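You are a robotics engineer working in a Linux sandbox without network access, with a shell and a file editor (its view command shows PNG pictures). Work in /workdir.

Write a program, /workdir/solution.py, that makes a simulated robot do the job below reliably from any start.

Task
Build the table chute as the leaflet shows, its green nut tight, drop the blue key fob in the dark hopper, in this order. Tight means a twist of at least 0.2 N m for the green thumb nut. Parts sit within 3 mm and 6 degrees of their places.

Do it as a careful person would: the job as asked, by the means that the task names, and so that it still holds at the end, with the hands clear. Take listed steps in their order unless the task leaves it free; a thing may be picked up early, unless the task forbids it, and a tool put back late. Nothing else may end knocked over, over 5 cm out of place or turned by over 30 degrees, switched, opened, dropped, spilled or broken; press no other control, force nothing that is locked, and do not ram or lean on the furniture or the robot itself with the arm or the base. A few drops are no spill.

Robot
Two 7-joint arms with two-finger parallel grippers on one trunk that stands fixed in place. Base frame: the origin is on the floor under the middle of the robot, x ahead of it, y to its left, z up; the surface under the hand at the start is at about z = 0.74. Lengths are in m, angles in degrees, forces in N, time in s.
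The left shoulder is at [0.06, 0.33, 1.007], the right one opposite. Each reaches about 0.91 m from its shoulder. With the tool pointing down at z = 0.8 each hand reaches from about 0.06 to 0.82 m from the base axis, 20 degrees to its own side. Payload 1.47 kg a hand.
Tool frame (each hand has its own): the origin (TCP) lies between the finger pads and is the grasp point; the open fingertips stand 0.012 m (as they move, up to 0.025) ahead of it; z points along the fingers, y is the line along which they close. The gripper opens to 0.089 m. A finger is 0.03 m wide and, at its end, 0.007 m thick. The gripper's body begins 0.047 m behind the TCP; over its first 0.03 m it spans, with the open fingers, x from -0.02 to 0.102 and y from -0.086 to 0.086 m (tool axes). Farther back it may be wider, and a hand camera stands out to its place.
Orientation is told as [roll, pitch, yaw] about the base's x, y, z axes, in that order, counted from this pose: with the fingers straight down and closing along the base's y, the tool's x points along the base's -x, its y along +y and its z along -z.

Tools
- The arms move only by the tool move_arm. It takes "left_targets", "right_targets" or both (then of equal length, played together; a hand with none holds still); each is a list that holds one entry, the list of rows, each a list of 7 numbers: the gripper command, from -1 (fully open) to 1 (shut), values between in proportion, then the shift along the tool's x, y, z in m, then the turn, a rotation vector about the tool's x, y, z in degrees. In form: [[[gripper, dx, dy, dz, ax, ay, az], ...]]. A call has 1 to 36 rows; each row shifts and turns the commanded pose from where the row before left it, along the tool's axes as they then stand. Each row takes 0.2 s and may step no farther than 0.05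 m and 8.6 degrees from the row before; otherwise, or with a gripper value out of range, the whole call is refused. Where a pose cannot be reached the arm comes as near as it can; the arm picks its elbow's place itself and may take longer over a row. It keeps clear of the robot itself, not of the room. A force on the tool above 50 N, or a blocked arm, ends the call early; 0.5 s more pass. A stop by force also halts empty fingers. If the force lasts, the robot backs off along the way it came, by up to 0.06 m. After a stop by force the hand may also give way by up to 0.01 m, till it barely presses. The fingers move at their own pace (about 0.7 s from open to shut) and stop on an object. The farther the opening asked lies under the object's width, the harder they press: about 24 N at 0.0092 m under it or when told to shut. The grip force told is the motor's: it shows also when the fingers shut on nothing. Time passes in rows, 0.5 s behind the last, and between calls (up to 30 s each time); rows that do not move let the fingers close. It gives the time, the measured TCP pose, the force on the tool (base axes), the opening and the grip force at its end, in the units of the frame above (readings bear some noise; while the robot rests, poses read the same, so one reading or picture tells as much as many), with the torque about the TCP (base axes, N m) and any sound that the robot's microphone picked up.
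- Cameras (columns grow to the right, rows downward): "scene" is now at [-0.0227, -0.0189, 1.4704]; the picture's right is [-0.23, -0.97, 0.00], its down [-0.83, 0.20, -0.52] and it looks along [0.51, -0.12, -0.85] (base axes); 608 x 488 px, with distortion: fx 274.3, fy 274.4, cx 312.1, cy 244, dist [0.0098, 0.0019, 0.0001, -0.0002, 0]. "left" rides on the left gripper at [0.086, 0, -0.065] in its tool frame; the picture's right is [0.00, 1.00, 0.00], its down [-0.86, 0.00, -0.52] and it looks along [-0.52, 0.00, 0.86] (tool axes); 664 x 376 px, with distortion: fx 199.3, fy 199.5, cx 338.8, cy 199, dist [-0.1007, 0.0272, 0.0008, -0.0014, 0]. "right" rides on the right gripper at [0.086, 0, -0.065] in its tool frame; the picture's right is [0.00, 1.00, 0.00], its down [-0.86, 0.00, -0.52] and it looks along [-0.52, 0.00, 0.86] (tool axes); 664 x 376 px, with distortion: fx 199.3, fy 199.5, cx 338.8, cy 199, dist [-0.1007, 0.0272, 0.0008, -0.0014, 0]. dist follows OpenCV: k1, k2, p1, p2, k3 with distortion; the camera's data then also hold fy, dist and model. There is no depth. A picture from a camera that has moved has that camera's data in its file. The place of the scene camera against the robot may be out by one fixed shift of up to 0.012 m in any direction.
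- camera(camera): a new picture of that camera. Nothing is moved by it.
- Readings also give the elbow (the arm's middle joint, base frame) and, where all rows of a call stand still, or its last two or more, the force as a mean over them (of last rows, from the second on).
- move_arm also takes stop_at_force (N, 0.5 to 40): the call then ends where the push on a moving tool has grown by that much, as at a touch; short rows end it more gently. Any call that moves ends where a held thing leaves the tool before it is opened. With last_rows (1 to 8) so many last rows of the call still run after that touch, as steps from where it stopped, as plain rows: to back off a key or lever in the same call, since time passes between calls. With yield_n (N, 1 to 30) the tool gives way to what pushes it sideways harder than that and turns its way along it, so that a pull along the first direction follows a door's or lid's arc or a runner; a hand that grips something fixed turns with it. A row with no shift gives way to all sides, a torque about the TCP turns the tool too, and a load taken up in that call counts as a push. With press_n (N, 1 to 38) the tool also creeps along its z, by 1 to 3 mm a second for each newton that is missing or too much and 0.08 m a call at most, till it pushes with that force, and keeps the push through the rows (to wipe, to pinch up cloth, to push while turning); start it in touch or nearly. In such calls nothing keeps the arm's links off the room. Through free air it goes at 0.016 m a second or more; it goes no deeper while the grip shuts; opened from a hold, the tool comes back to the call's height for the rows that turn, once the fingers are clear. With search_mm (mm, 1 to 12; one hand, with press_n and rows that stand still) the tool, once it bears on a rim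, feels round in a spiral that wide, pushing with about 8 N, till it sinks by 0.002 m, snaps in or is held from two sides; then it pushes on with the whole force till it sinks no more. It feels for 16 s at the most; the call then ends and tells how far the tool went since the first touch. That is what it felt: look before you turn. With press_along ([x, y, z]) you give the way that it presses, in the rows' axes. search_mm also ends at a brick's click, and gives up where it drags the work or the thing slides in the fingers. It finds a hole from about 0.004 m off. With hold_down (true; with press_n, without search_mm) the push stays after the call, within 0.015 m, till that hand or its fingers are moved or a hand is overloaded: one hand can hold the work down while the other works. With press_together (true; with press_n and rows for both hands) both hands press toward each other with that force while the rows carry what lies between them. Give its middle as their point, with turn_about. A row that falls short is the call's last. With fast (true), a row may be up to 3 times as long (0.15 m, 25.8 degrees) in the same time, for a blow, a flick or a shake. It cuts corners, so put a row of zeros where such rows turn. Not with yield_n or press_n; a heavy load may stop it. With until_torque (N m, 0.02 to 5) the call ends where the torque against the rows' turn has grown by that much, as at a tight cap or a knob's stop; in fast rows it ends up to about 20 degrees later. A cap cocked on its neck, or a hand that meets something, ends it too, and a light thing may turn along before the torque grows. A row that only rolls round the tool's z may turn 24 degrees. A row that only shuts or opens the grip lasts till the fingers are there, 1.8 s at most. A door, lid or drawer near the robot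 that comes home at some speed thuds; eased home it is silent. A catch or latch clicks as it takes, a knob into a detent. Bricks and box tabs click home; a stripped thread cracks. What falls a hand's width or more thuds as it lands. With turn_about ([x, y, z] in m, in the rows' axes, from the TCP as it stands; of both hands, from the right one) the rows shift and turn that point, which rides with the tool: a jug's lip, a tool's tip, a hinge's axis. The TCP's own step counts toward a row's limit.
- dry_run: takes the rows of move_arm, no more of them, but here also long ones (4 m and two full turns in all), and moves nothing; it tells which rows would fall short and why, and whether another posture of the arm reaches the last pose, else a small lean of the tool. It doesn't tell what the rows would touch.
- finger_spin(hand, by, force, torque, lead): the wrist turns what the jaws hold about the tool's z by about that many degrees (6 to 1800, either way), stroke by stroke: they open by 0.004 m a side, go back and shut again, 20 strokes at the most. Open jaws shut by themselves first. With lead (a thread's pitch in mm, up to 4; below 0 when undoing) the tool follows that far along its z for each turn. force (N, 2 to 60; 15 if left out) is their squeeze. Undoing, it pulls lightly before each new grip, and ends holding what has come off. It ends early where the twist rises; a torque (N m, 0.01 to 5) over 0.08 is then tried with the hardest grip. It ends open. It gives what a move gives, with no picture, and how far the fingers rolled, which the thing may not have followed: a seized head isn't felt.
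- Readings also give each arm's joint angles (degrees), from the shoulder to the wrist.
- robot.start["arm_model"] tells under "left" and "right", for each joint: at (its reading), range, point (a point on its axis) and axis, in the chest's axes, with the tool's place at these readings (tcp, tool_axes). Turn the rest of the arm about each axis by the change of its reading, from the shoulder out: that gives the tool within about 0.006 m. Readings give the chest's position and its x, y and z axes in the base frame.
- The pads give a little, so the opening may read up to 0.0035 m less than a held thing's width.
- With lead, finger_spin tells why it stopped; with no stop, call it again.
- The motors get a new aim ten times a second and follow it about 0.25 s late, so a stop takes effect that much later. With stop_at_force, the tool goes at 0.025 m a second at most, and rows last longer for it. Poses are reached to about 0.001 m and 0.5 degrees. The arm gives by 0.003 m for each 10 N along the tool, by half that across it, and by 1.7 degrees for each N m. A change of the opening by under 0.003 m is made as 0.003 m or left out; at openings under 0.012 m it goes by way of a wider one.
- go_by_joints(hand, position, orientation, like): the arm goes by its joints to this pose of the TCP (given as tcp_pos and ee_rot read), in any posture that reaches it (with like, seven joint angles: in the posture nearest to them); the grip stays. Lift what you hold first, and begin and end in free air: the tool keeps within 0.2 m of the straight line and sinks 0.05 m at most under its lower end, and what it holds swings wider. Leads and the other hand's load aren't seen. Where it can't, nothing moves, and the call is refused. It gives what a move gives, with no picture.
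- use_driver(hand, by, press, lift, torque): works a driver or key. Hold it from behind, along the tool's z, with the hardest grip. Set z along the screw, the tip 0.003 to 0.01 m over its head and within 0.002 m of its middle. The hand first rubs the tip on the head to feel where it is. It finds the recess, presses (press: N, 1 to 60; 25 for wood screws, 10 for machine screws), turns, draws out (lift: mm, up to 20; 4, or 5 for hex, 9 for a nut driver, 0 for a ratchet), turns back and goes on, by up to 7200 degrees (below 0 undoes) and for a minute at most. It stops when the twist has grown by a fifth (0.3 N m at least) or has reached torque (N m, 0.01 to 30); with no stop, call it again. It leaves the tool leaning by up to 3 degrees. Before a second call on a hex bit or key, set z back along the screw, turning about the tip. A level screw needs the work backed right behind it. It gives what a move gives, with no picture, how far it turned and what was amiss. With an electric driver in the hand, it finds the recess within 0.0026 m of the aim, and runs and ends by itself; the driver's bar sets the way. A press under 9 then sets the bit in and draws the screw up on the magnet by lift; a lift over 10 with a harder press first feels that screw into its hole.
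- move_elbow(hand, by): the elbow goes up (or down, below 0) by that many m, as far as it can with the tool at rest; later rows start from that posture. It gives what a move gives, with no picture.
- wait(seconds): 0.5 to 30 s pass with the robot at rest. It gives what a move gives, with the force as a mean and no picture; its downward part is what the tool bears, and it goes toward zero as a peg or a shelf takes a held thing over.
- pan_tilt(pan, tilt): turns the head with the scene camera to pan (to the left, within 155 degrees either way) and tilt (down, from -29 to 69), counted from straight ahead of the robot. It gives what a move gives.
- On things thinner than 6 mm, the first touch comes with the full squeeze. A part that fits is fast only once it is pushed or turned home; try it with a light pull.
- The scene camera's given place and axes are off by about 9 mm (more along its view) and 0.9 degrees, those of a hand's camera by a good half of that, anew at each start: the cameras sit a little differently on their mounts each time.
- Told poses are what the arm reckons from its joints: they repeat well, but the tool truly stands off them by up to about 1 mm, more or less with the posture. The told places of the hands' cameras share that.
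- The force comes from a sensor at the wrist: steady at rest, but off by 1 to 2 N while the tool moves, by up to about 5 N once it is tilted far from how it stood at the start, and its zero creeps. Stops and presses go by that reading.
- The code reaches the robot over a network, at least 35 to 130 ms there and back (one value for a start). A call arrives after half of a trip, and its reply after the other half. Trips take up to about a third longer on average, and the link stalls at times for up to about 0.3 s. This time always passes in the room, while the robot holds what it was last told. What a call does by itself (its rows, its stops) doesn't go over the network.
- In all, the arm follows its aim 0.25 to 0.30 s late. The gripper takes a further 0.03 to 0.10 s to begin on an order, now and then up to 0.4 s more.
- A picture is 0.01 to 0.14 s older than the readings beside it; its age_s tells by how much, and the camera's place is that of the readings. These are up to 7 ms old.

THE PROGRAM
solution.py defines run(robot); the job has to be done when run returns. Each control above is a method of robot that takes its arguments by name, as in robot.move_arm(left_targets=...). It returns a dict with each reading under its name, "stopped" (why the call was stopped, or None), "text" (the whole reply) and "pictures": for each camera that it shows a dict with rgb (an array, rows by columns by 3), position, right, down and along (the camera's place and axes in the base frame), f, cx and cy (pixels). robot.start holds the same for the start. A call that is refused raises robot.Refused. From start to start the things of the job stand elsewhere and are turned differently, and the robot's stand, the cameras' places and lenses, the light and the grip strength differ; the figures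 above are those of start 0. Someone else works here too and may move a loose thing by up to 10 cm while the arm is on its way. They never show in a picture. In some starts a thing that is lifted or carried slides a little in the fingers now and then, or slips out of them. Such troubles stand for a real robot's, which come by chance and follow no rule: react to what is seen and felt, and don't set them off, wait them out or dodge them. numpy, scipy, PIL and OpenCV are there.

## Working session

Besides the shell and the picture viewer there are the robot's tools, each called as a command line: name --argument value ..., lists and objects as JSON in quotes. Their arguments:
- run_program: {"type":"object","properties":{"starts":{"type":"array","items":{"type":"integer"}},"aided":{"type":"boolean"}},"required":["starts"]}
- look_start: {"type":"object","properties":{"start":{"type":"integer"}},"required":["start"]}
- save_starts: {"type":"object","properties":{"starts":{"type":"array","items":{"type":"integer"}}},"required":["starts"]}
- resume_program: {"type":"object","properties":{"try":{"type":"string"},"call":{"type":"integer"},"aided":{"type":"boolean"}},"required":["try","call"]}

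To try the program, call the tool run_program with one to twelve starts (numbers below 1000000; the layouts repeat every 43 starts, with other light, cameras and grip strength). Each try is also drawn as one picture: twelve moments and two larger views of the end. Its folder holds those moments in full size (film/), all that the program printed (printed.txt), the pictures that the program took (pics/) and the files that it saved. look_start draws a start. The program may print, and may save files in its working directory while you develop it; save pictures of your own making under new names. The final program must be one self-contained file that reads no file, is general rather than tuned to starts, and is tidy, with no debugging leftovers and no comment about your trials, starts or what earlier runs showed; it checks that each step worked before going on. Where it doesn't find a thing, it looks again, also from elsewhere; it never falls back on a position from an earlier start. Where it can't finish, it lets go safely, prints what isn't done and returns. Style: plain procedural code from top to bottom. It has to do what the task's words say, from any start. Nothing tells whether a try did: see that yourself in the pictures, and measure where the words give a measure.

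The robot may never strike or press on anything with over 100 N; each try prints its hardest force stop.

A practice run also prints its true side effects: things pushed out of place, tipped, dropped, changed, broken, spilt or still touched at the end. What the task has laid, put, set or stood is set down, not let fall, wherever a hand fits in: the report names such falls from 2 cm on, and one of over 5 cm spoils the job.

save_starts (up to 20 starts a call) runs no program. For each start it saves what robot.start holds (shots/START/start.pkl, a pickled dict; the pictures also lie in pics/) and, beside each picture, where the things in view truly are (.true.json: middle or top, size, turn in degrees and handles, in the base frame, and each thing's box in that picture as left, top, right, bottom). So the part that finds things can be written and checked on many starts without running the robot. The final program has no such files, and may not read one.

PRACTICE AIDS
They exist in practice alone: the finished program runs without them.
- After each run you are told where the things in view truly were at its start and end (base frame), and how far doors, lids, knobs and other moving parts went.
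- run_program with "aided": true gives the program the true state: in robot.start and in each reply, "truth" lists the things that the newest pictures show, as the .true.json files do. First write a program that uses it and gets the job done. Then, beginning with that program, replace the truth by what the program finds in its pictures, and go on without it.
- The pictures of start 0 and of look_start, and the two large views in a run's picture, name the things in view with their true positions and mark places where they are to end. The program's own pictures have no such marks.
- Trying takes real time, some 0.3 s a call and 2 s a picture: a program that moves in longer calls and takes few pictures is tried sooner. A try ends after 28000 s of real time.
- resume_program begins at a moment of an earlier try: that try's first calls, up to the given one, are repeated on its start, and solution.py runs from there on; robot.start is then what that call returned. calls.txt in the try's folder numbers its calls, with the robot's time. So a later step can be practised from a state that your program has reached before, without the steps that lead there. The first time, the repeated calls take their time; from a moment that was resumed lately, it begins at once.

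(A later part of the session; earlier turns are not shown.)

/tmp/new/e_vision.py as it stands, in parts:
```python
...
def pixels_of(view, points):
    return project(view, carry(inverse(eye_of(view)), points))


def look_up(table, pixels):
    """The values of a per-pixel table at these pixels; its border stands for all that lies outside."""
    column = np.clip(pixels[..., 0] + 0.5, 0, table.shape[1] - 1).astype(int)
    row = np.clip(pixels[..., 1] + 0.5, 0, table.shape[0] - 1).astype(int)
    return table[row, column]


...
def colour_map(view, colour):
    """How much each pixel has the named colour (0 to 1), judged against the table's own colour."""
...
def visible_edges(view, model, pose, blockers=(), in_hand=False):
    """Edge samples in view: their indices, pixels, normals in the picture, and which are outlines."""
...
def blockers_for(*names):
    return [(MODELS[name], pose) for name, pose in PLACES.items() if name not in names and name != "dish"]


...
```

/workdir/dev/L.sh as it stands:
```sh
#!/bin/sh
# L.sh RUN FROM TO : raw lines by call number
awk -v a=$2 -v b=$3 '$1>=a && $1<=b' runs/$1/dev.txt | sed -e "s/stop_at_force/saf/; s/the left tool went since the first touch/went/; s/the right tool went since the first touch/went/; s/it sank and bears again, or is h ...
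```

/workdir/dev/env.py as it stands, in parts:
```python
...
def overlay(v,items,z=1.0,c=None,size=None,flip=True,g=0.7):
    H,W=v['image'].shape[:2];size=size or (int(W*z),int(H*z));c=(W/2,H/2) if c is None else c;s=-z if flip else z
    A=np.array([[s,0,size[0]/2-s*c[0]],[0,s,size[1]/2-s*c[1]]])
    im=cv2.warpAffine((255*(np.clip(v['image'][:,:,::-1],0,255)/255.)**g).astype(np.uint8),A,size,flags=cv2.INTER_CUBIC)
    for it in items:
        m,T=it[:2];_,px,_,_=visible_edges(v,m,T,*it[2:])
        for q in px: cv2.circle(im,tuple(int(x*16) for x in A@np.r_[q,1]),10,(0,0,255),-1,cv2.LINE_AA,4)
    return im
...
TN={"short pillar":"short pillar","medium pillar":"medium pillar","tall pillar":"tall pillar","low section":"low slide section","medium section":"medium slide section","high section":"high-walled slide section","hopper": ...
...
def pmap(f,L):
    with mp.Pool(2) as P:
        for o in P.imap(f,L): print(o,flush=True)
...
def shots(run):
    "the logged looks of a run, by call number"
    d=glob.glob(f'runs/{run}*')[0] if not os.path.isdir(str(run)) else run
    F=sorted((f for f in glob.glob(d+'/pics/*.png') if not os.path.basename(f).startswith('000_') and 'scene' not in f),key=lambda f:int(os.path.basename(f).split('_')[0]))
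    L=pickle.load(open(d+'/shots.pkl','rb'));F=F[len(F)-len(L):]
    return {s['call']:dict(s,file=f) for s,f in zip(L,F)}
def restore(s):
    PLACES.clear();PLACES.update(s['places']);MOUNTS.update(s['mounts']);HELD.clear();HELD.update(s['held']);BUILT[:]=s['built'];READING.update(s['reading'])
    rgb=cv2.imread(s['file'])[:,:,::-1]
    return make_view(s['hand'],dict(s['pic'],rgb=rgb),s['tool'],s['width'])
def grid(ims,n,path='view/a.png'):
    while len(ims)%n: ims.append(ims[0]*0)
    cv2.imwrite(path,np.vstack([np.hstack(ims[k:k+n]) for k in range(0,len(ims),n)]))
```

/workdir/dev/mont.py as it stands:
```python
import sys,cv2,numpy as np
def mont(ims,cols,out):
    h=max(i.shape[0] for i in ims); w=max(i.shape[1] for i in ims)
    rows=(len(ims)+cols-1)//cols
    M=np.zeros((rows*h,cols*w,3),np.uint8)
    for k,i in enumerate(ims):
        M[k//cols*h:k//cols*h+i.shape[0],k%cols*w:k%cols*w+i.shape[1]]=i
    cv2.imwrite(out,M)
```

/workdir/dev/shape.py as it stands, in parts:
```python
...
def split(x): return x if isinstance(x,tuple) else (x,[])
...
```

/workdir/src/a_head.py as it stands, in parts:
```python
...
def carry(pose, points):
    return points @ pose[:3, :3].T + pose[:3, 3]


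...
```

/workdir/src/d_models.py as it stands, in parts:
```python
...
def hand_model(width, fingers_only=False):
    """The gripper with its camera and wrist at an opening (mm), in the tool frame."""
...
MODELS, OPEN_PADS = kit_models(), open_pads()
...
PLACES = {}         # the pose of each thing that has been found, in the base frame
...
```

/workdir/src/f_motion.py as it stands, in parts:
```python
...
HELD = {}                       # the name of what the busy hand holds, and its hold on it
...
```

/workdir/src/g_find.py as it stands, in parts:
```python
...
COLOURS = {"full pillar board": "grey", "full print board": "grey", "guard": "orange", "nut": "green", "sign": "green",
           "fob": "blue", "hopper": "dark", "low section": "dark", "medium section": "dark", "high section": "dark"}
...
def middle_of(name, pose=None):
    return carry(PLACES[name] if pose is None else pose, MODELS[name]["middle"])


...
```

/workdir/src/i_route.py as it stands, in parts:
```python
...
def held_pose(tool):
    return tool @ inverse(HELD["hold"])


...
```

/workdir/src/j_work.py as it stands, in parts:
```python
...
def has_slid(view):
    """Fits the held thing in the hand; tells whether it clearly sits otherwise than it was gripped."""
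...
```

```bash
cd /workdir; dev/L.sh 021_start45 183 206 200; echo; dev/L.sh 021_start51 182 195 200; echo;  dev/L.sh 021_start53 186 199 200
```

```text
 183 344.6 mv l 2 {saf: 6} [490.7 9.1 980.4] F [-0.8 -0.4 -0.6] w56.0 
 184 347.0 mv l 1 [490.5 9.3 980.5] F [-1. -0.2 -0.4] w56.0 
 185 347.9 .look left held err [ 0.4 -0.3 0.3] yaw -90.0 tilt 0
 185 347.9 = has_slid False held[ 0.3 0.4 -0. -0. 0. 0. ] 
 185 347.9 = plate_offset [ 1. -0.3 0. ] y-0 
 186 347.9 mv l 2 {saf: 4} [491.5 4.5 974.9] F [-1. -0.4 -0.7] w56.0 
 187 349.4 mv l 10 {saf: 4} [491.2 4.7 969. ] F [-0.9 -0.4 -0.1] w56.0 row 4: touch 
 188 350.9 mv l 5 {press_n: 7} [491.7 4.1 969. ] F [-1.6 0.2 7.4] w56.0 
 189 352.5 mv l 5 {press_n: 12, search_mm: 4} [492.2 4.8 969. ] F [-0.9 -0.4 6.9] w56.0 {went: [0.0005, 0.0005, 0.0]}
 189 369.3 = feel_home False seated-aim [ 0.8 -0.2 14.4] seated-global [ 1.8 -0.5 14.4] 
 190 369.3 mv l 2 {saf: 15} [491.2 5.8 979.3] F [-0.7 -0.5 -0.8] w56.0 
 190 370.8 = goal_for_held <high section left c3.2 w56 tilt 10/10 cam -180/90 open 76/76> 
 191 370.8 mv l 2 {saf: 6} [489.6 10.5 980. ] F [-0.4 -0.3 -0.9] w56.0 
 192 371.9 mv l 1 [489.6 10.6 979.8] F [-0.6 -0.4 -0.7] w56.0 
 193 372.7 .look left held err [-0.1 0.4 0.6] yaw -90.0 tilt 0
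 193 372.7 = has_slid False held[ 0.2 0.3 -0. 0. 0. 0. ] 
 193 372.7 = plate_offset [0.9 0.2 0. ] y-0 
 194 372.7 mv l 2 {saf: 4} [490.7 6.6 973.1] F [-0.5 -0.6 -0.9] w56.0 
 195 374.2 mv l 10 {saf: 4} [490.5 6.1 968.9] F [-0.7 -0.6 0.4] w56.0 row 4: touch 
 196 375.7 mv l 5 {press_n: 7} [490.9 5.6 968.8] F [-1.5 -0.6 5.6] w56.0 
 197 377.3 #MOVED tall pillar [0.49, 0.012, 0.82] 180.0 -> [0.491, 0.015, 0.821] -180.0 2
 197 377.3 mv l 5 {press_n: 12, search_mm: 7} [491.5 11.5 969.1] F [-1.8 -1.8 8.9] w56.0 {went: [0.0007, 0.0061, 0.0003]}
 197 394.1 = feel_home False seated-aim [ 0.3 6.2 14.6] seated-global [ 1.2 6.4 14.6] 
 198 394.1 mv l 2 {saf: 15} [491.3 14. 980.4] F [-0.4 -0.6 -0.8] w56.0 
 198 395.7 = goal_for_held <high section left c6.2 w56 tilt 10/10 cam -180/90 open 76/76> 
 199 395.7 mv l 2 {saf: 6} [489.8 10.7 980. ] F [-0.4 -0.6 -0.8] w56.0 
 200 396.7 mv l 1 [489.9 10.8 980.2] F [-0.4 -0.6 -0.9] w56.0 
 201 397.6 .look left held err [ 0.5 -0.3 1.1] yaw -90.0 tilt 0
 201 397.6 = has_slid False held[ 0.2 0.1 -0. 0. 0. 0. ] 
 201 397.6 = plate_offset [ 0.9 -0.3 0. ] y-0 
 202 397.6 mv l 2 {saf: 4} [490.4 6.6 974.9] F [-0.6 -0.3 -0.5] w56.0 
 203 399.1 mv l 10 {saf: 4} [491.3 5.3 955. ] F [-0.5 -0.6 0.7] w56.0 row 10: touch 
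 204 401.6 mv l 5 {press_n: 14} [492.1 4.3 954.8] F [-2.3 -0.6 13.1] w56.0 
 204 403.3 = feel_home True seated-aim [ 1.1 -0.1 0.3] seated-global [ 1.9 -0.4 0.3] 
 205 403.3 mv l 2 [492. 5.4 955.2] F [-0.9 -1.1 2.3] w56.0 
 206 404.3 mv l 1 [491.3 5.8 954.2] F [-0.8 -0.7 0. ] w75.1 

 182 338.1 mv r 1 [490.7 109.8 981.1] F [ 0.3 0.3 -0.6] w56.2 
 183 338.9 .look right held err [0.8 0.3 0.7] yaw -90.0 tilt 0
 183 338.9 = has_slid False held[-0.2 0.2 0. -0. -0.1 0. ] 
 183 338.9 = plate_offset [0.8 0.2 0. ] y-0 
 184 338.9 mv r 2 {saf: 4} [491.5 106.5 974.7] F [-0.1 0.6 -0.6] w56.2 
 185 340.3 mv r 10 {saf: 4} [491.8 107.3 969.3] F [ 0.4 0.4 -0.1] w56.2 row 5: touch 
 186 341.9 mv r 5 {press_n: 7} [491.6 107.4 969.2] F [-0.3 -0.4 6.2] w56.2 
 187 343.6 mv r 5 {press_n: 12, search_mm: 4} [492.5 107. 969.2] F [0.1 0.1 7.4] w56.2 {went: [0.0011, -0.0003, -0.0001]}
 187 360.4 = feel_home False seated-aim [ 1.7 0.7 14.4] seated-global [ 2.5 0.8 14.4] 
 188 360.4 mv r 2 {saf: 15} [491.4 106.3 980. ] F [-0.3 0.4 -0.7] w56.2 
 188 361.9 = goal_for_held <high section right c3.1 w56 tilt 0/0 cam -180/90 open 76/76> 
 189 361.9 mv r 2 {saf: 6} [488.7 109.7 979.7] F [ 0.2 0.3 -1. ] w56.2 
 190 362.9 mv r 1 [488.8 109.6 979.7] F [ 0.2 0.4 -1. ] w56.2 
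 191 363.8 .look right held err [ 0. -0.1 0.3] yaw -90.0 tilt 0
 191 363.8 = has_slid False held[-0.2 0.2 0. -0. -0.1 0. ] 
 191 363.8 = plate_offset [ 1. -0.3 0. ] y-0 
 192 363.8 mv r 2 {saf: 4} [489.4 105.2 974. ] F [ 0.2 -0.1 -0.6] w56.2 
 193 365.2 mv r 10 {saf: 4} [490. 105.7 955.2] F [0.1 0.4 0.5] w56.2 row 9: touch 
 194 367.6 mv r 5 {press_n: 14} [490.4 106.6 954.8] F [-1. -0.3 12.4] w56.2 
 194 369.2 = feel_home True seated-aim [-0.3 0.5 0. ] seated-global [0.7 0.2 0. ] 
 195 369.2 mv r 2 [490.2 105.9 955.1] F [0. 0.5 3.2] w56.2 

 186 342.1 mv l 1 [440.6 110.2 981.8] F [ 0. -0.4 -1.1] w55.9 
 187 343.0 .look left held err [-0.4 0.9 0.4] yaw -90.0 tilt 0
 187 343.0 = has_slid False held[ 0.3 0. 0. 0. 0. -0. ] 
 187 343.0 = plate_offset [0.1 0. 0. ] y-0 
 188 343.0 mv l 2 {saf: 4} [440.2 106. 974.9] F [ 0.1 -0.1 -1. ] w55.9 
 189 344.5 mv l 10 {saf: 4} [441.2 105.7 969.3] F [0.2 0.1 0.1] w55.9 row 5: touch 
 190 346.0 mv l 5 {press_n: 7} [441.2 105.7 969.3] F [-0.8 0.1 6. ] w55.9 
 191 347.6 mv l 5 {press_n: 12, search_mm: 4} [441.4 105.7 969.2] F [0.1 0.4 7.1] w55.9 {went: [0.0002, 0.0, 0.0]}
 191 364.4 = feel_home False seated-aim [ 1.2 -1. 14.4] seated-global [ 1.3 -1. 14.4] 
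 192 364.4 mv l 2 {saf: 15} [440.5 106. 980.4] F [ 0. -0.3 -1.1] w55.9 
 192 365.9 = goal_for_held <high section left c3.1 w56 tilt 0/0 cam -0/-90 open 76/76> 
 193 365.9 mv l 2 {saf: 6} [439.2 110.9 980.5] F [-0.1 -0.1 -0.9] w55.9 
 194 366.9 mv l 1 [439.3 110.8 980.4] F [-0.1 0. -1. ] w55.9 
 195 367.7 .look left held err [ 0.1 0.1 -0. ] yaw -89.0 tilt 0
 195 367.7 = has_slid False held[ 0.2 -0.1 0. 0. 0. -0. ] 
 195 367.7 = plate_offset [ 0.3 -0.1 -0. ] y-0 
 196 367.7 mv l 2 {saf: 4} [439.7 107.3 974.5] F [ 0.1 0. -1.4] w55.9 
 197 369.3 mv l 10 {saf: 4} [440.4 106.7 955. ] F [ 0.1 0.2 -0.5] w55.9 row 9: touch 
 198 371.7 mv l 5 {press_n: 14} [441.3 106.1 954.9] F [-1.7 0.8 13.6] w55.9 
 198 373.4 = feel_home True seated-aim [ 0.8 -0.6 0.1] seated-global [ 1. -0.7 0.1] 
 199 373.4 mv l 2 [440. 107.3 954.9] F [ 0.5 -0.6 1.8] w55.9 
```

```bash
cd /workdir; dev/L.sh 021_start46 436 476 190 | grep -v 'gj \|mv . 2 \['; grep -c SLID runs/021_start46/dev.txt; grep SLID runs/021_start46/dev.txt | cut -c1-150
```

```text
 436 925.0 mv l 2 {saf: 6} [ 378. -197.8 858.4] F [ 0.1 -0.6 0.9] w80.0 
 437 927.5 .look left 
 437 927.5 = follow True sign[-0.5 -1.6 -0. 0. -0. -1.2] sup 0.64 
 438 927.5 mv l 3 {saf: 5} [ 363.7 -198.5 820.4] F [ 0. -0.3 1. ] w80.0 
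 439 930.1 .look left 
 439 930.1 = follow True sign[-0.7 0.3 0. 0. -0. 3.8] sup 0.61 
 440 930.1 mv l 3 {saf: 5} [ 349.4 -197. 782.8] F [ 0. -0.6 1.2] w80.0 
 441 932.8 mv l 1 [ 349.5 -197. 783. ] F [ 0.2 -0.6 1.2] w60.1 
 442 934.6 mv l 2 {saf: 15} [ 349.1 -197. 823.5] F [ 0. -0.5 0.8] w60.1 
 443 937.1 mv l 1 [ 349.1 -196.9 823.1] F [ 0. -0.4 0.8] w60.1 
 443 938.0 = take held 
 443 938.0 put <sign left c4.7 w60 tilt 20/20 cam 90/-180 open 80/80>
 445 942.7 mv l 4 [427.2 96. 847.9] F [-0.4 -0.4 0.4] w60.1 
 446 944.2 mv l 2 {saf: 6} [427.7 96.3 808.4] F [-0.4 -0.3 0.3] w60.1 
 447 946.6 mv l 1 [427.6 96.3 808.4] F [-0.3 -0.4 0.4] w60.1 
 448 947.5 .look left held err [-0.3 0.4 -1.1] yaw 87.0 tilt 0
 448 947.5 = has_slid True held[ 5.1 -0.2 8.6 -0. 9. 0. ] 
 448 947.5 = goal_for_held <sign left c1.9 w60 tilt 29/29 cam 90/-180 open 80/80> 
 449 947.5 mv l 5 [399.6 96.5 963.6] F [-0.3 -0.3 0.3] w60.1 
 451 950.9 mv l 3 [424.5 96.4 855.4] F [-0.4 -0.2 0.4] w60.1 
 452 952.2 mv l 2 {saf: 6} [424.7 96.8 815.4] F [-0.4 -0.3 0.2] w60.1 
 453 954.7 mv l 1 [424.6 96.8 815.5] F [-0.3 -0.2 0.2] w60.1 
 454 955.6 .look left held err [ -0.6 -0.4 -10.6] yaw 87.0 tilt 9
 454 955.6 = has_slid False held[ 0.6 0.3 0. 0. 0. -0. ] 
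 454 955.6 = plate_offset [ 0.4 -0.1 0. ] y0 
 455 955.6 mv l 2 {saf: 4} [426.5 95.9 810.1] F [-0.3 -0.3 0.2] w60.1 
 456 956.9 mv l 9 {saf: 4} [426. 96.2 793.3] F [-0.5 -0.2 1. ] w60.1 row 8: touch 
 457 959.1 mv l 5 {press_n: 14} [426.4 95.6 792.8] F [-4.6 2.6 13.9] w60.1 
 457 960.8 = feel_home True seated-aim [ 0.4 -0.4 -0.1] seated-global [ 0.9 -0.5 -0.1] 
 458 960.8 #MOVED green sign [0.444, 0.096, 0.776] 87.0 -> [0.443, 0.096, 0.779] 87.0 9
 459 961.8 #MOVED green sign [0.443, 0.096, 0.779] 87.0 -> [0.427, 0.097, 0.758] 90.0 116
 459 961.8 mv l 1 [426.1 95.9 796.4] F [-0.5 -0.2 0.2] w80.0 
 460 962.9 mv l 3 {saf: 8} [388.6 95.9 866.2] F [-0.3 -0.4 0.1] w80.0 
 461 967.0 .look left 
 461 967.0 = sits_home False sup 0.16 
 462 967.0 mv l 1 [388.7 95.8 866.2] F [-0.4 -0.3 0.2] w88.7 
 465 971.0 mv l 2 {saf: 6} [375.4 73.6 960.3] F [-0.4 -0.6 0.7] w88.7 
 466 973.5 .look left 
 468 976.2 .look left 
 469 976.2 mv l 3 [ 459. 27.5 1040.6] F [-0.5 -0.7 0.6] w88.7 
 471 980.1 .look left 
 473 982.8 .look left 
 473 982.8 = sits_home True sup 0.36 
 473 982.8 = put home cpu1
 473 982.8 = next_move <fob left c2.0 w6 tilt 10/10 cam 86/0 open 26/26> cpu2
 473 982.8 take <fob left c2.0 w6 tilt 10/10 cam 86/0 open 26/26>
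 474 982.8 mv l 1 [ 432.1 165.4 1050.2] F [-0.3 -0.5 0.7] w25.7 
 475 986.1 mv l 3 [ 431.9 165.3 1130.7] F [-0.5 -0.2 0.5] w25.7 
2
 208  422.6      #SLID high-walled slide section [-0.1 -0.2 -2.4] gravity [ 0.1 -0.   1. ] tilt 0 1
 417  868.7      #SLID orange dish guard [ 0.7  0.6 -2.4] gravity [ 0.8 -0.   0.6] tilt 76 3
```

```bash
cd /workdir; cat > dev/t17.py <<'EOF'
"t17.py RUNPREFIX... : has_slid on all logged in-hand looks"
exec(open('dev/env.py').read())
import re
def f(run):
    S=shots(run);o=[];n=0
    for c,s in S.items():
        if not s['held'] or not s['truth'] or not re.search(os.environ.get('W','.'),s['held']['name']): continue
        name=s['held']['name'];t=[t for t in s['truth'] if t['name']==TN[name] and 'centre' in t]
        if not t: continue
        t=t[0];v=restore(s);e=lambda:(middle_of(name,held_pose(v['tool']))-t['centre'])*1000
        e0=e();r=has_slid(v);e1=e();n+=1
        if r or np.linalg.norm(e0)>2.8 or np.linalg.norm(e1)>2.8:
            o.append('%s %d %s %s before %s after %s tilt %s/%.0f %s'%(run[5:],c,name,r,e0.round(1),e1.round(1),t['tilt'],np.degrees(np.arccos(held_pose(v['tool'])[2,2].clip(-1,1))),'BAD' if np.linalg.norm(e1)>2.8 else ''))
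    return '\n'.join(o+['%s: %d looks'%(run[5:],n)])
pmap(f,sorted(d for a in sys.argv[1:] for d in glob.glob('runs/%s*'%a)))
EOF
time python3 dev/t17.py 016 018 019 021 | grep -v looks
cat > dev/t18.py <<'EOF'
"t18.py RUN:CALL... : the held thing before and after has_slid"
exec(open('dev/env.py').read())
ims=[]
for a in sys.argv[1:]:
    run,c=a.split(':');v=restore(shots(run)[int(c)]);m=MODELS[HELD['name']];F=[(hand_model(v['width'],True),v['tool'])]
    c=pixels_of(v,carry(held_pose(v['tool']),m['middle'])[None])[0]
    for k in range(2):
        ims.append(overlay(v,[(m,held_pose(v['tool']),F,True)],float(os.environ.get('Z',2.2)),c,(380,330)))
        if k==0: print(has_slid(v))
grid(ims,4)
EOF
python3 dev/t18.py 021_start46:448 019_start4:58 021_start43:194 021_start52:245
```

```text
016_start0 365 sign True before [  1.8  -0.1 -10.6] after [ -0.8   0.1 -17.1] tilt 7/9 BAD
016_start0 372 sign False before [  1.8   0.2 -16.8] after [  1.8   0.5 -16.8] tilt 16/1 BAD
016_start0 378 sign False before [  2.3   0.2 -33.1] after [  2.5   0.3 -33. ] tilt 16/0 BAD
016_start0 385 sign False before [  2.8   0.1 -33.2] after [  3.    0.2 -33.1] tilt 15/0 BAD
016_start0 390 sign False before [  0.5  -4.4 -44.1] after [  0.7  -5.4 -43.2] tilt 22/0 BAD
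016_start1 56 short pillar False before [0.6 0.5 4.1] after [0.3 0.2 4.1] tilt 2/0 BAD
016_start1 67 short pillar False before [0.4 0.9 4.7] after [0.2 0.8 4.7] tilt 1/0 BAD
016_start1 78 short pillar False before [-0.4  0.   3.9] after [-0.5 -0.5  3.9] tilt 1/0 BAD
016_start1 89 short pillar False before [-0.2 -0.8  4. ] after [-0.1 -0.5  4. ] tilt 1/0 BAD
016_start1 638 guard True before [ 0.7 -1.8  0.7] after [ 1.1 -0.2  0.6] tilt 5/3 
018_start11 195 medium pillar False before [-0.   8.3  2.2] after [0.3 8.4 2.5] tilt 170/180 BAD
018_start11 205 medium pillar False before [ 4.4 -0.   0.9] after [4.1 0.1 0. ] tilt 176/180 BAD
018_start11 218 medium pillar False before [ 0.4 -2.8  0.7] after [ 0.4 -2.5 -0. ] tilt 177/180 
018_start11 226 medium pillar True before [ 0.8 -4.2 -0.8] after [ 0.6  1.6 -1. ] tilt 174/174 
018_start11 241 medium pillar False before [-0.1  2.8  0.7] after [0.1 2.3 0.6] tilt 91/90 
018_start11 261 medium pillar True before [ 0.4  1.  -0.9] after [ 0.5  4.5 -5.5] tilt 180/175 BAD
018_start11 264 medium pillar False before [ 0.2  4.1 -4.8] after [ 0.2  4.1 -4.7] tilt 175/180 BAD
018_start11 822 fob False before [0.4 4.  0.1] after [0.6 4.5 0. ] tilt 90/0 BAD
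018_start14 151 medium pillar False before [0.8 3.2 0.9] after [0.7 2.3 0.9] tilt 90/90 
018_start14 171 medium pillar False before [ 0.6 -2.   2.1] after [0.7 0.5 3.6] tilt 3/0 BAD
018_start14 220 tall pillar False before [0.7 4.  0.1] after [ 0.7  4.1 -0.1] tilt 2/0 BAD
018_start14 380 high section True before [ 1.7  2.8 -0.9] after [ 1.3  2.1 -3.9] tilt 2/2 BAD
018_start14 383 high section False before [ 1.7  1.8 -3.4] after [ 1.7  1.7 -3.4] tilt 1/0 BAD
018_start14 482 hopper False before [0.1 1.  4.8] after [0.4 1.1 4.9] tilt 5/0 BAD
018_start14 551 nut False before [-0.8  0.6 -3.5] after [-1.1  0.5 -3.5] tilt 0/0 BAD
018_start14 739 sign False before [2.7 1.5 0. ] after [ 1.9  1.8 -0.5] tilt 10/0 
018_start2 172 tall pillar False before [ -0.2   0.8 -11.3] after [  0.    0.6 -11.5] tilt 180/180 BAD
018_start2 184 tall pillar False before [-1.3  1.7 -9.1] after [-1.   2.2 -9.5] tilt 180/180 BAD
018_start2 198 tall pillar False before [-1.6  0.9 -7.1] after [-1.6  0.9 -7.1] tilt 179/180 BAD
018_start2 284 medium section True before [-0.4  0.2  4.7] after [-0.4  0.1  1.2] tilt 4/3 
018_start2 440 hopper False before [-0.4  0.4  4.3] after [-0.   0.8  4.3] tilt 3/0 BAD
018_start2 589 guard False before [-0.5  1.2  2.9] after [-0.1  0.8  2.8] tilt 89/90 BAD
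018_start2 623 guard False before [0.  0.8 3.3] after [0.1 0.3 3.2] tilt 89/90 BAD
018_start2 691 sign True before [-1.7 -0.5  0.9] after [-2.2 -0.3 -2.5] tilt 86/89 BAD
018_start2 694 sign False before [-2.2 -0.1 -2.7] after [-2.4 -0.  -2.7] tilt 87/90 BAD
018_start5 81 short pillar True before [ 0.2 -0.5  0.6] after [ 0.  -0.9  1.4] tilt 0/3 
019_start17 287 nut True before [ 0.7  1.  -4. ] after [ 1.   0.9 -0.6] tilt 180/1 
019_start17 334 nut False before [ 2.2 -1.3 -0.8] after [ 2.5 -1.1 -0.8] tilt 179/0 BAD
019_start22 60 hopper True before [-0.1 -1.4  0.3] after [-0.2  0.3  0.8] tilt 0/1 
019_start4 58 hopper True before [0.2 0.3 5.5] after [-1.5  0.2 -7.1] tilt 4/10 BAD
019_start4 64 hopper False before [-2.2  2.6 -6.7] after [-2.4  2.4 -6.7] tilt 6/0 BAD
019_start4 183 nut False before [-1.1 -1.3 -4.1] after [-1.6 -1.3 -4. ] tilt 123/55 BAD
019_start4 407 nut True before [-0.1 -0.  -3.2] after [-1.   1.2 -0.1] tilt 180/4 
019_start9 815 sign False before [ 1.5 -1.3 -3.1] after [ 1.5 -0.9 -2.8] tilt 9/0 BAD
021_start43 195 high section False before [-0.3  0.1 10.8] after [-0.   0.4 10.8] tilt 5/0 BAD
021_start43 202 high section False before [-0.3  0.1 10.5] after [-0.1  0.5 10.5] tilt 4/0 BAD
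021_start43 210 high section True before [ 0.7 -0.9  9.7] after [ 0.6 -0.1  1.6] tilt 1/1 
021_start44 433 fob False before [-3.2 -0.1 -0.3] after [-3.5 -0.  -0.4] tilt 90/0 BAD
021_start45 60 short pillar False before [0.6 1.9 3. ] after [0.7 1.5 3. ] tilt 0/0 BAD
021_start45 159 medium section True before [0.2 0.7 2.4] after [0.7 1.  0.4] tilt 2/1 
021_start45 376 fob False before [-3.1 -0.4  2.4] after [-3.2 -0.2  2.4] tilt 90/0 BAD
021_start46 201 high section True before [ 0.2  0.2 -1.1] after [ 0.4 -1.2  0. ] tilt 2/2 
021_start46 215 high section True before [-0.9 -0.2 -0.9] after [-0.9 -0.2  0.8] tilt 2/2 
021_start46 448 sign True before [-0.3  0.4 -1.1] after [ -2.1   0.2 -10.9] tilt 0/9 BAD
021_start46 454 sign False before [ -0.6  -0.4 -10.6] after [ -1.1  -0.1 -10.8] tilt 9/0 BAD
021_start46 489 fob False before [ 3.  -0.  -0.7] after [ 2.9 -0.4 -0.7] tilt 90/0 BAD
021_start47 172 low section True before [-1.1 -0.   6.2] after [-1.7 -0.7  0.6] tilt 4/4 
021_start47 439 fob False before [-1.8  0.2 -0.4] after [-2.9 -0.3 -0.4] tilt 90/0 BAD
021_start48 59 short pillar False before [ 1.1 -0.3  3.2] after [ 1.9 -0.1  3.2] tilt 0/0 BAD
021_start48 84 medium pillar False before [ 0.3 -0.2  2.9] after [ 0.2 -0.3  2.9] tilt 0/0 BAD
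021_start48 182 high section True before [-0.5  0.5  6. ] after [-0.8  0.4  0.4] tilt 2/3 
021_start49 375 fob False before [-0.6  3.9 -1.1] after [-0.2  4.3 -1.1] tilt 90/0 BAD
021_start50 225 hopper True before [1.9 0.1 3.5] after [ 0.9 -0.5  0.4] tilt 3/2 
021_start50 418 fob False before [-0.1  6.8 -0.4] after [-0.1  5.9 -0.5] tilt 90/0 BAD
021_start51 131 low section True before [-0.1 -1.   5.6] after [ 0.4 -0.3  0.9] tilt 3/3 
021_start51 157 medium section True before [ 0.1 -1.   3.4] after [ 0.2 -0.8  0.3] tilt 4/4 
021_start51 402 fob False before [-4.8 -0.6  0.3] after [-3.1 -0.7  0.2] tilt 90/0 BAD
021_start52 224 hopper False before [ 1.3 -0.2  3.8] after [ 1.6 -0.4  3.9] tilt 3/0 BAD
021_start52 245 nut True before [ 1.7  0.8 -1.2] after [ 0.6 -0.6  0.2] tilt 2/5 
True
True
real	0m26.840s
user	0m50.872s
sys	0m0.346s
Traceback (most recent call last):
  File "/workdir/dev/t18.py", line 5, in <module>
    run,c=a.split(':');v=restore(shots(run)[int(c)]);m=MODELS[HELD['name']];F=[(hand_model(v['width'],True),v['tool'])]
                                 ~~~~~~~~~~^^^^^^^^
KeyError: 194
```

```bash
cd /workdir; python3 dev/t18.py 021_start46:448 019_start4:58 021_start43:195 021_start52:224 021_start48:59 018_start14:380
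```

```text
True
True
False
False
False
True
```

View /workdir/view/a.png

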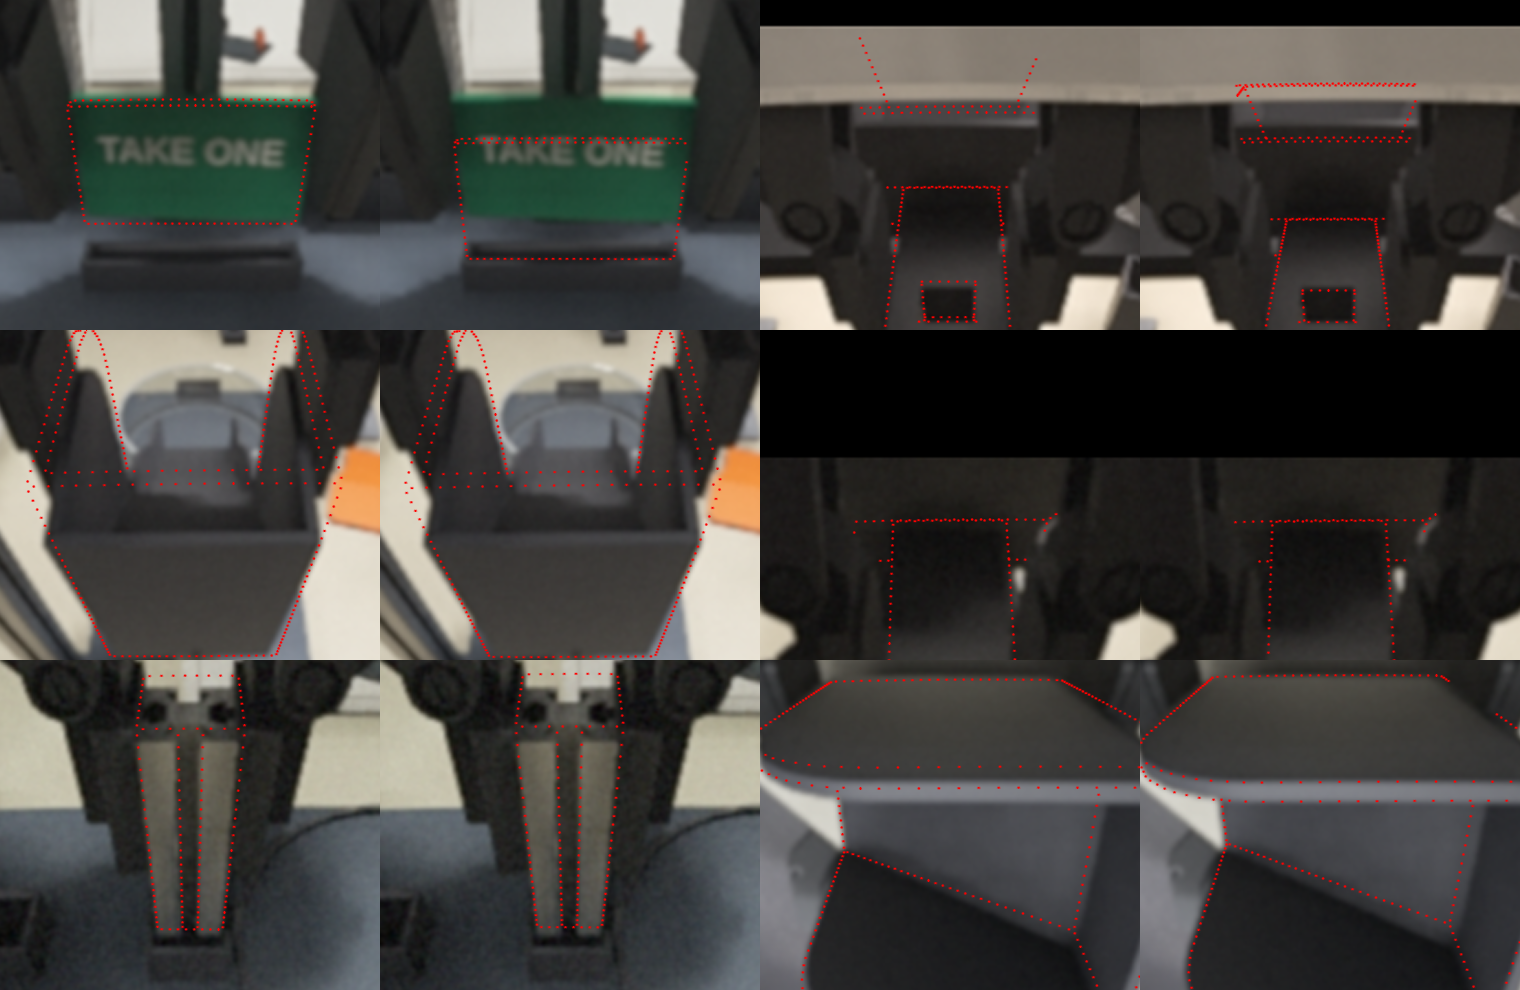

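```bash
cd /workdir; python3 - <<'EOF'
import glob,re
R={}
for d in sorted(glob.glob('runs/01[6-9]*')+glob.glob('runs/02*')):
    for l in open(d+'/dev.txt'):
        s=re.sub(r'\s+',' ',l)
        m=re.search(r' put <(.*?) (left|right)',s)
        if m: cur=m[1];k=0
        m=re.search(r'= sits_home (\w+) .*sup (\S+)',s)
        if m: R.setdefault(cur,[]).append(('' if m[1]=='True' else '!')+('>' if k else '')+m[2][1:]);k+=1
for n,L in R.items(): print(n,' '.join(L))
EOF
```

```text
short pillar .61 .60 .64 .79 .48 .72 .61 .67 .70 .66 .57 .78 .65 .57 .73 .45 .77 .63 .81
medium pillar .67 .76 .72 .49 .63 .61 .51 .60 .76 .69 .70 .72 .58 .65 .70 .76 .76 .62 .64
tall pillar .81 .77 .81 .72 !.78 >.63 .81 .73 .84 .79 .74 .57 .73 .80 .73 .83 .89 .83 .72 .71
low section .55 .52 .52 .62 .38 .57 .50 .48 .60 .55 .46 .62 .57 .62 .53 .68 .70 .56 .53
medium section .36 .44 .67 .80 !.25 >.43 .66 .44 .47 .48 .45 .39 .58 .73 .76 .63 .51 .48 !.31 >.52 .44
high section .42 .53 .55 .39 .57 .42 .49 .59 .56 .48 .61 .56 .56 .52 .56 .63 .44 .57
hopper .67 .61 .53 .49 .63 .56 .37 .44 .40 .51 .37 .42 .44 .58 .70 .53 .60 .61 .65 .66 .66 .69 .68 .54 .70 .64
nut .80 .63 .62 .65 .77 .74 .71 .68 .73 .80 .82 .76 .69 .82 .75 .76 .69
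guard .85 .90 .88 .87 .73 .89 !.89 >.43 .82 .85 !.84 >.74 .86 .90 !.90 >.37 .89 !.91 >.46 .89 .90 .88
sign .89 .84 !.06 !>.22 .64 .50 .88 .87 .75 !.16 >.36 .89 .84 .88 .87 .89 .75 .88 .89
```

```bash
cd /workdir; cat > /tmp/t.py <<'EOF'
exec(open('dev/env.py').read())
import re
def share(name,pose,v):
    px=visible_edges(v,MODELS[name],pose,blockers_for(name))[1]
    return look_up(colour_map(v,COLOURS[name]),0.7*px+0.3*px.mean(axis=0)).mean() if len(px) else np.nan
for d in sorted(glob.glob('runs/01[68]*')+glob.glob('runs/021*')):
    S=None
    for l in open(d+'/dev.txt'):
        s=re.sub(r'\s+',' ',l).strip()
        m=re.search(r' put <(.*?) (left|right)',s)
        if m: cur=m[1];k=0
        m=re.search(r'= sits_home (\w+) .*sup (\S+)',s)
        if m and cur in('sign','guard','nut'):
            S=S or shots(d);c=int(s.split()[0]);cs=[x for x in sorted(S) if x<=c][-4 if k else -1:];V=[restore(S[x]) for x in cs]
            if k or cur=='sign' or m[1]=='False': print(d[5:],cur,m[1],m[2],k,np.round([share(cur,PLACES[cur],v) for v in V],2))
            k+=1
EOF
python3 /tmp/t.py
```

```text
016_start0 sign True 0.89 0 [0.9]
018_start11 sign True 0.84 0 [0.9]
018_start14 sign False 0.06 0 [0.]
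018_start14 sign False 0.22 1 [ 0.  0. nan  0.]
018_start2 sign True 0.64 0 [0.88]
021_start43 guard False 0.89 0 [1.]
021_start43 guard True 0.43 1 [0.63 0.55 1.   1.  ]
021_start43 sign True 0.88 0 [0.88]
021_start44 sign True 0.87 0 [0.88]
021_start45 sign True 0.75 0 [0.9]
021_start46 guard False 0.84 0 [1.]
021_start46 guard True 0.74 1 [0.87 0.99 1.   1.  ]
021_start46 sign False 0.16 0 [0.12]
021_start46 sign True 0.36 1 [0.15 1.   0.74 0.96]
021_start47 sign True 0.89 0 [0.89]
021_start48 sign True 0.84 0 [0.89]
021_start49 guard False 0.90 0 [1.]
021_start49 guard True 0.37 1 [0.6 0.5 1.  1. ]
021_start49 sign True 0.88 0 [0.88]
021_start50 sign True 0.87 0 [0.9]
021_start51 guard False 0.91 0 [1.]
021_start51 guard True 0.46 1 [0.75 0.76 1.   1.  ]
021_start51 sign True 0.89 0 [0.9]
021_start52 sign True 0.75 0 [0.88]
021_start53 sign True 0.88 0 [0.91]
021_start54 sign True 0.89 0 [0.88]
```

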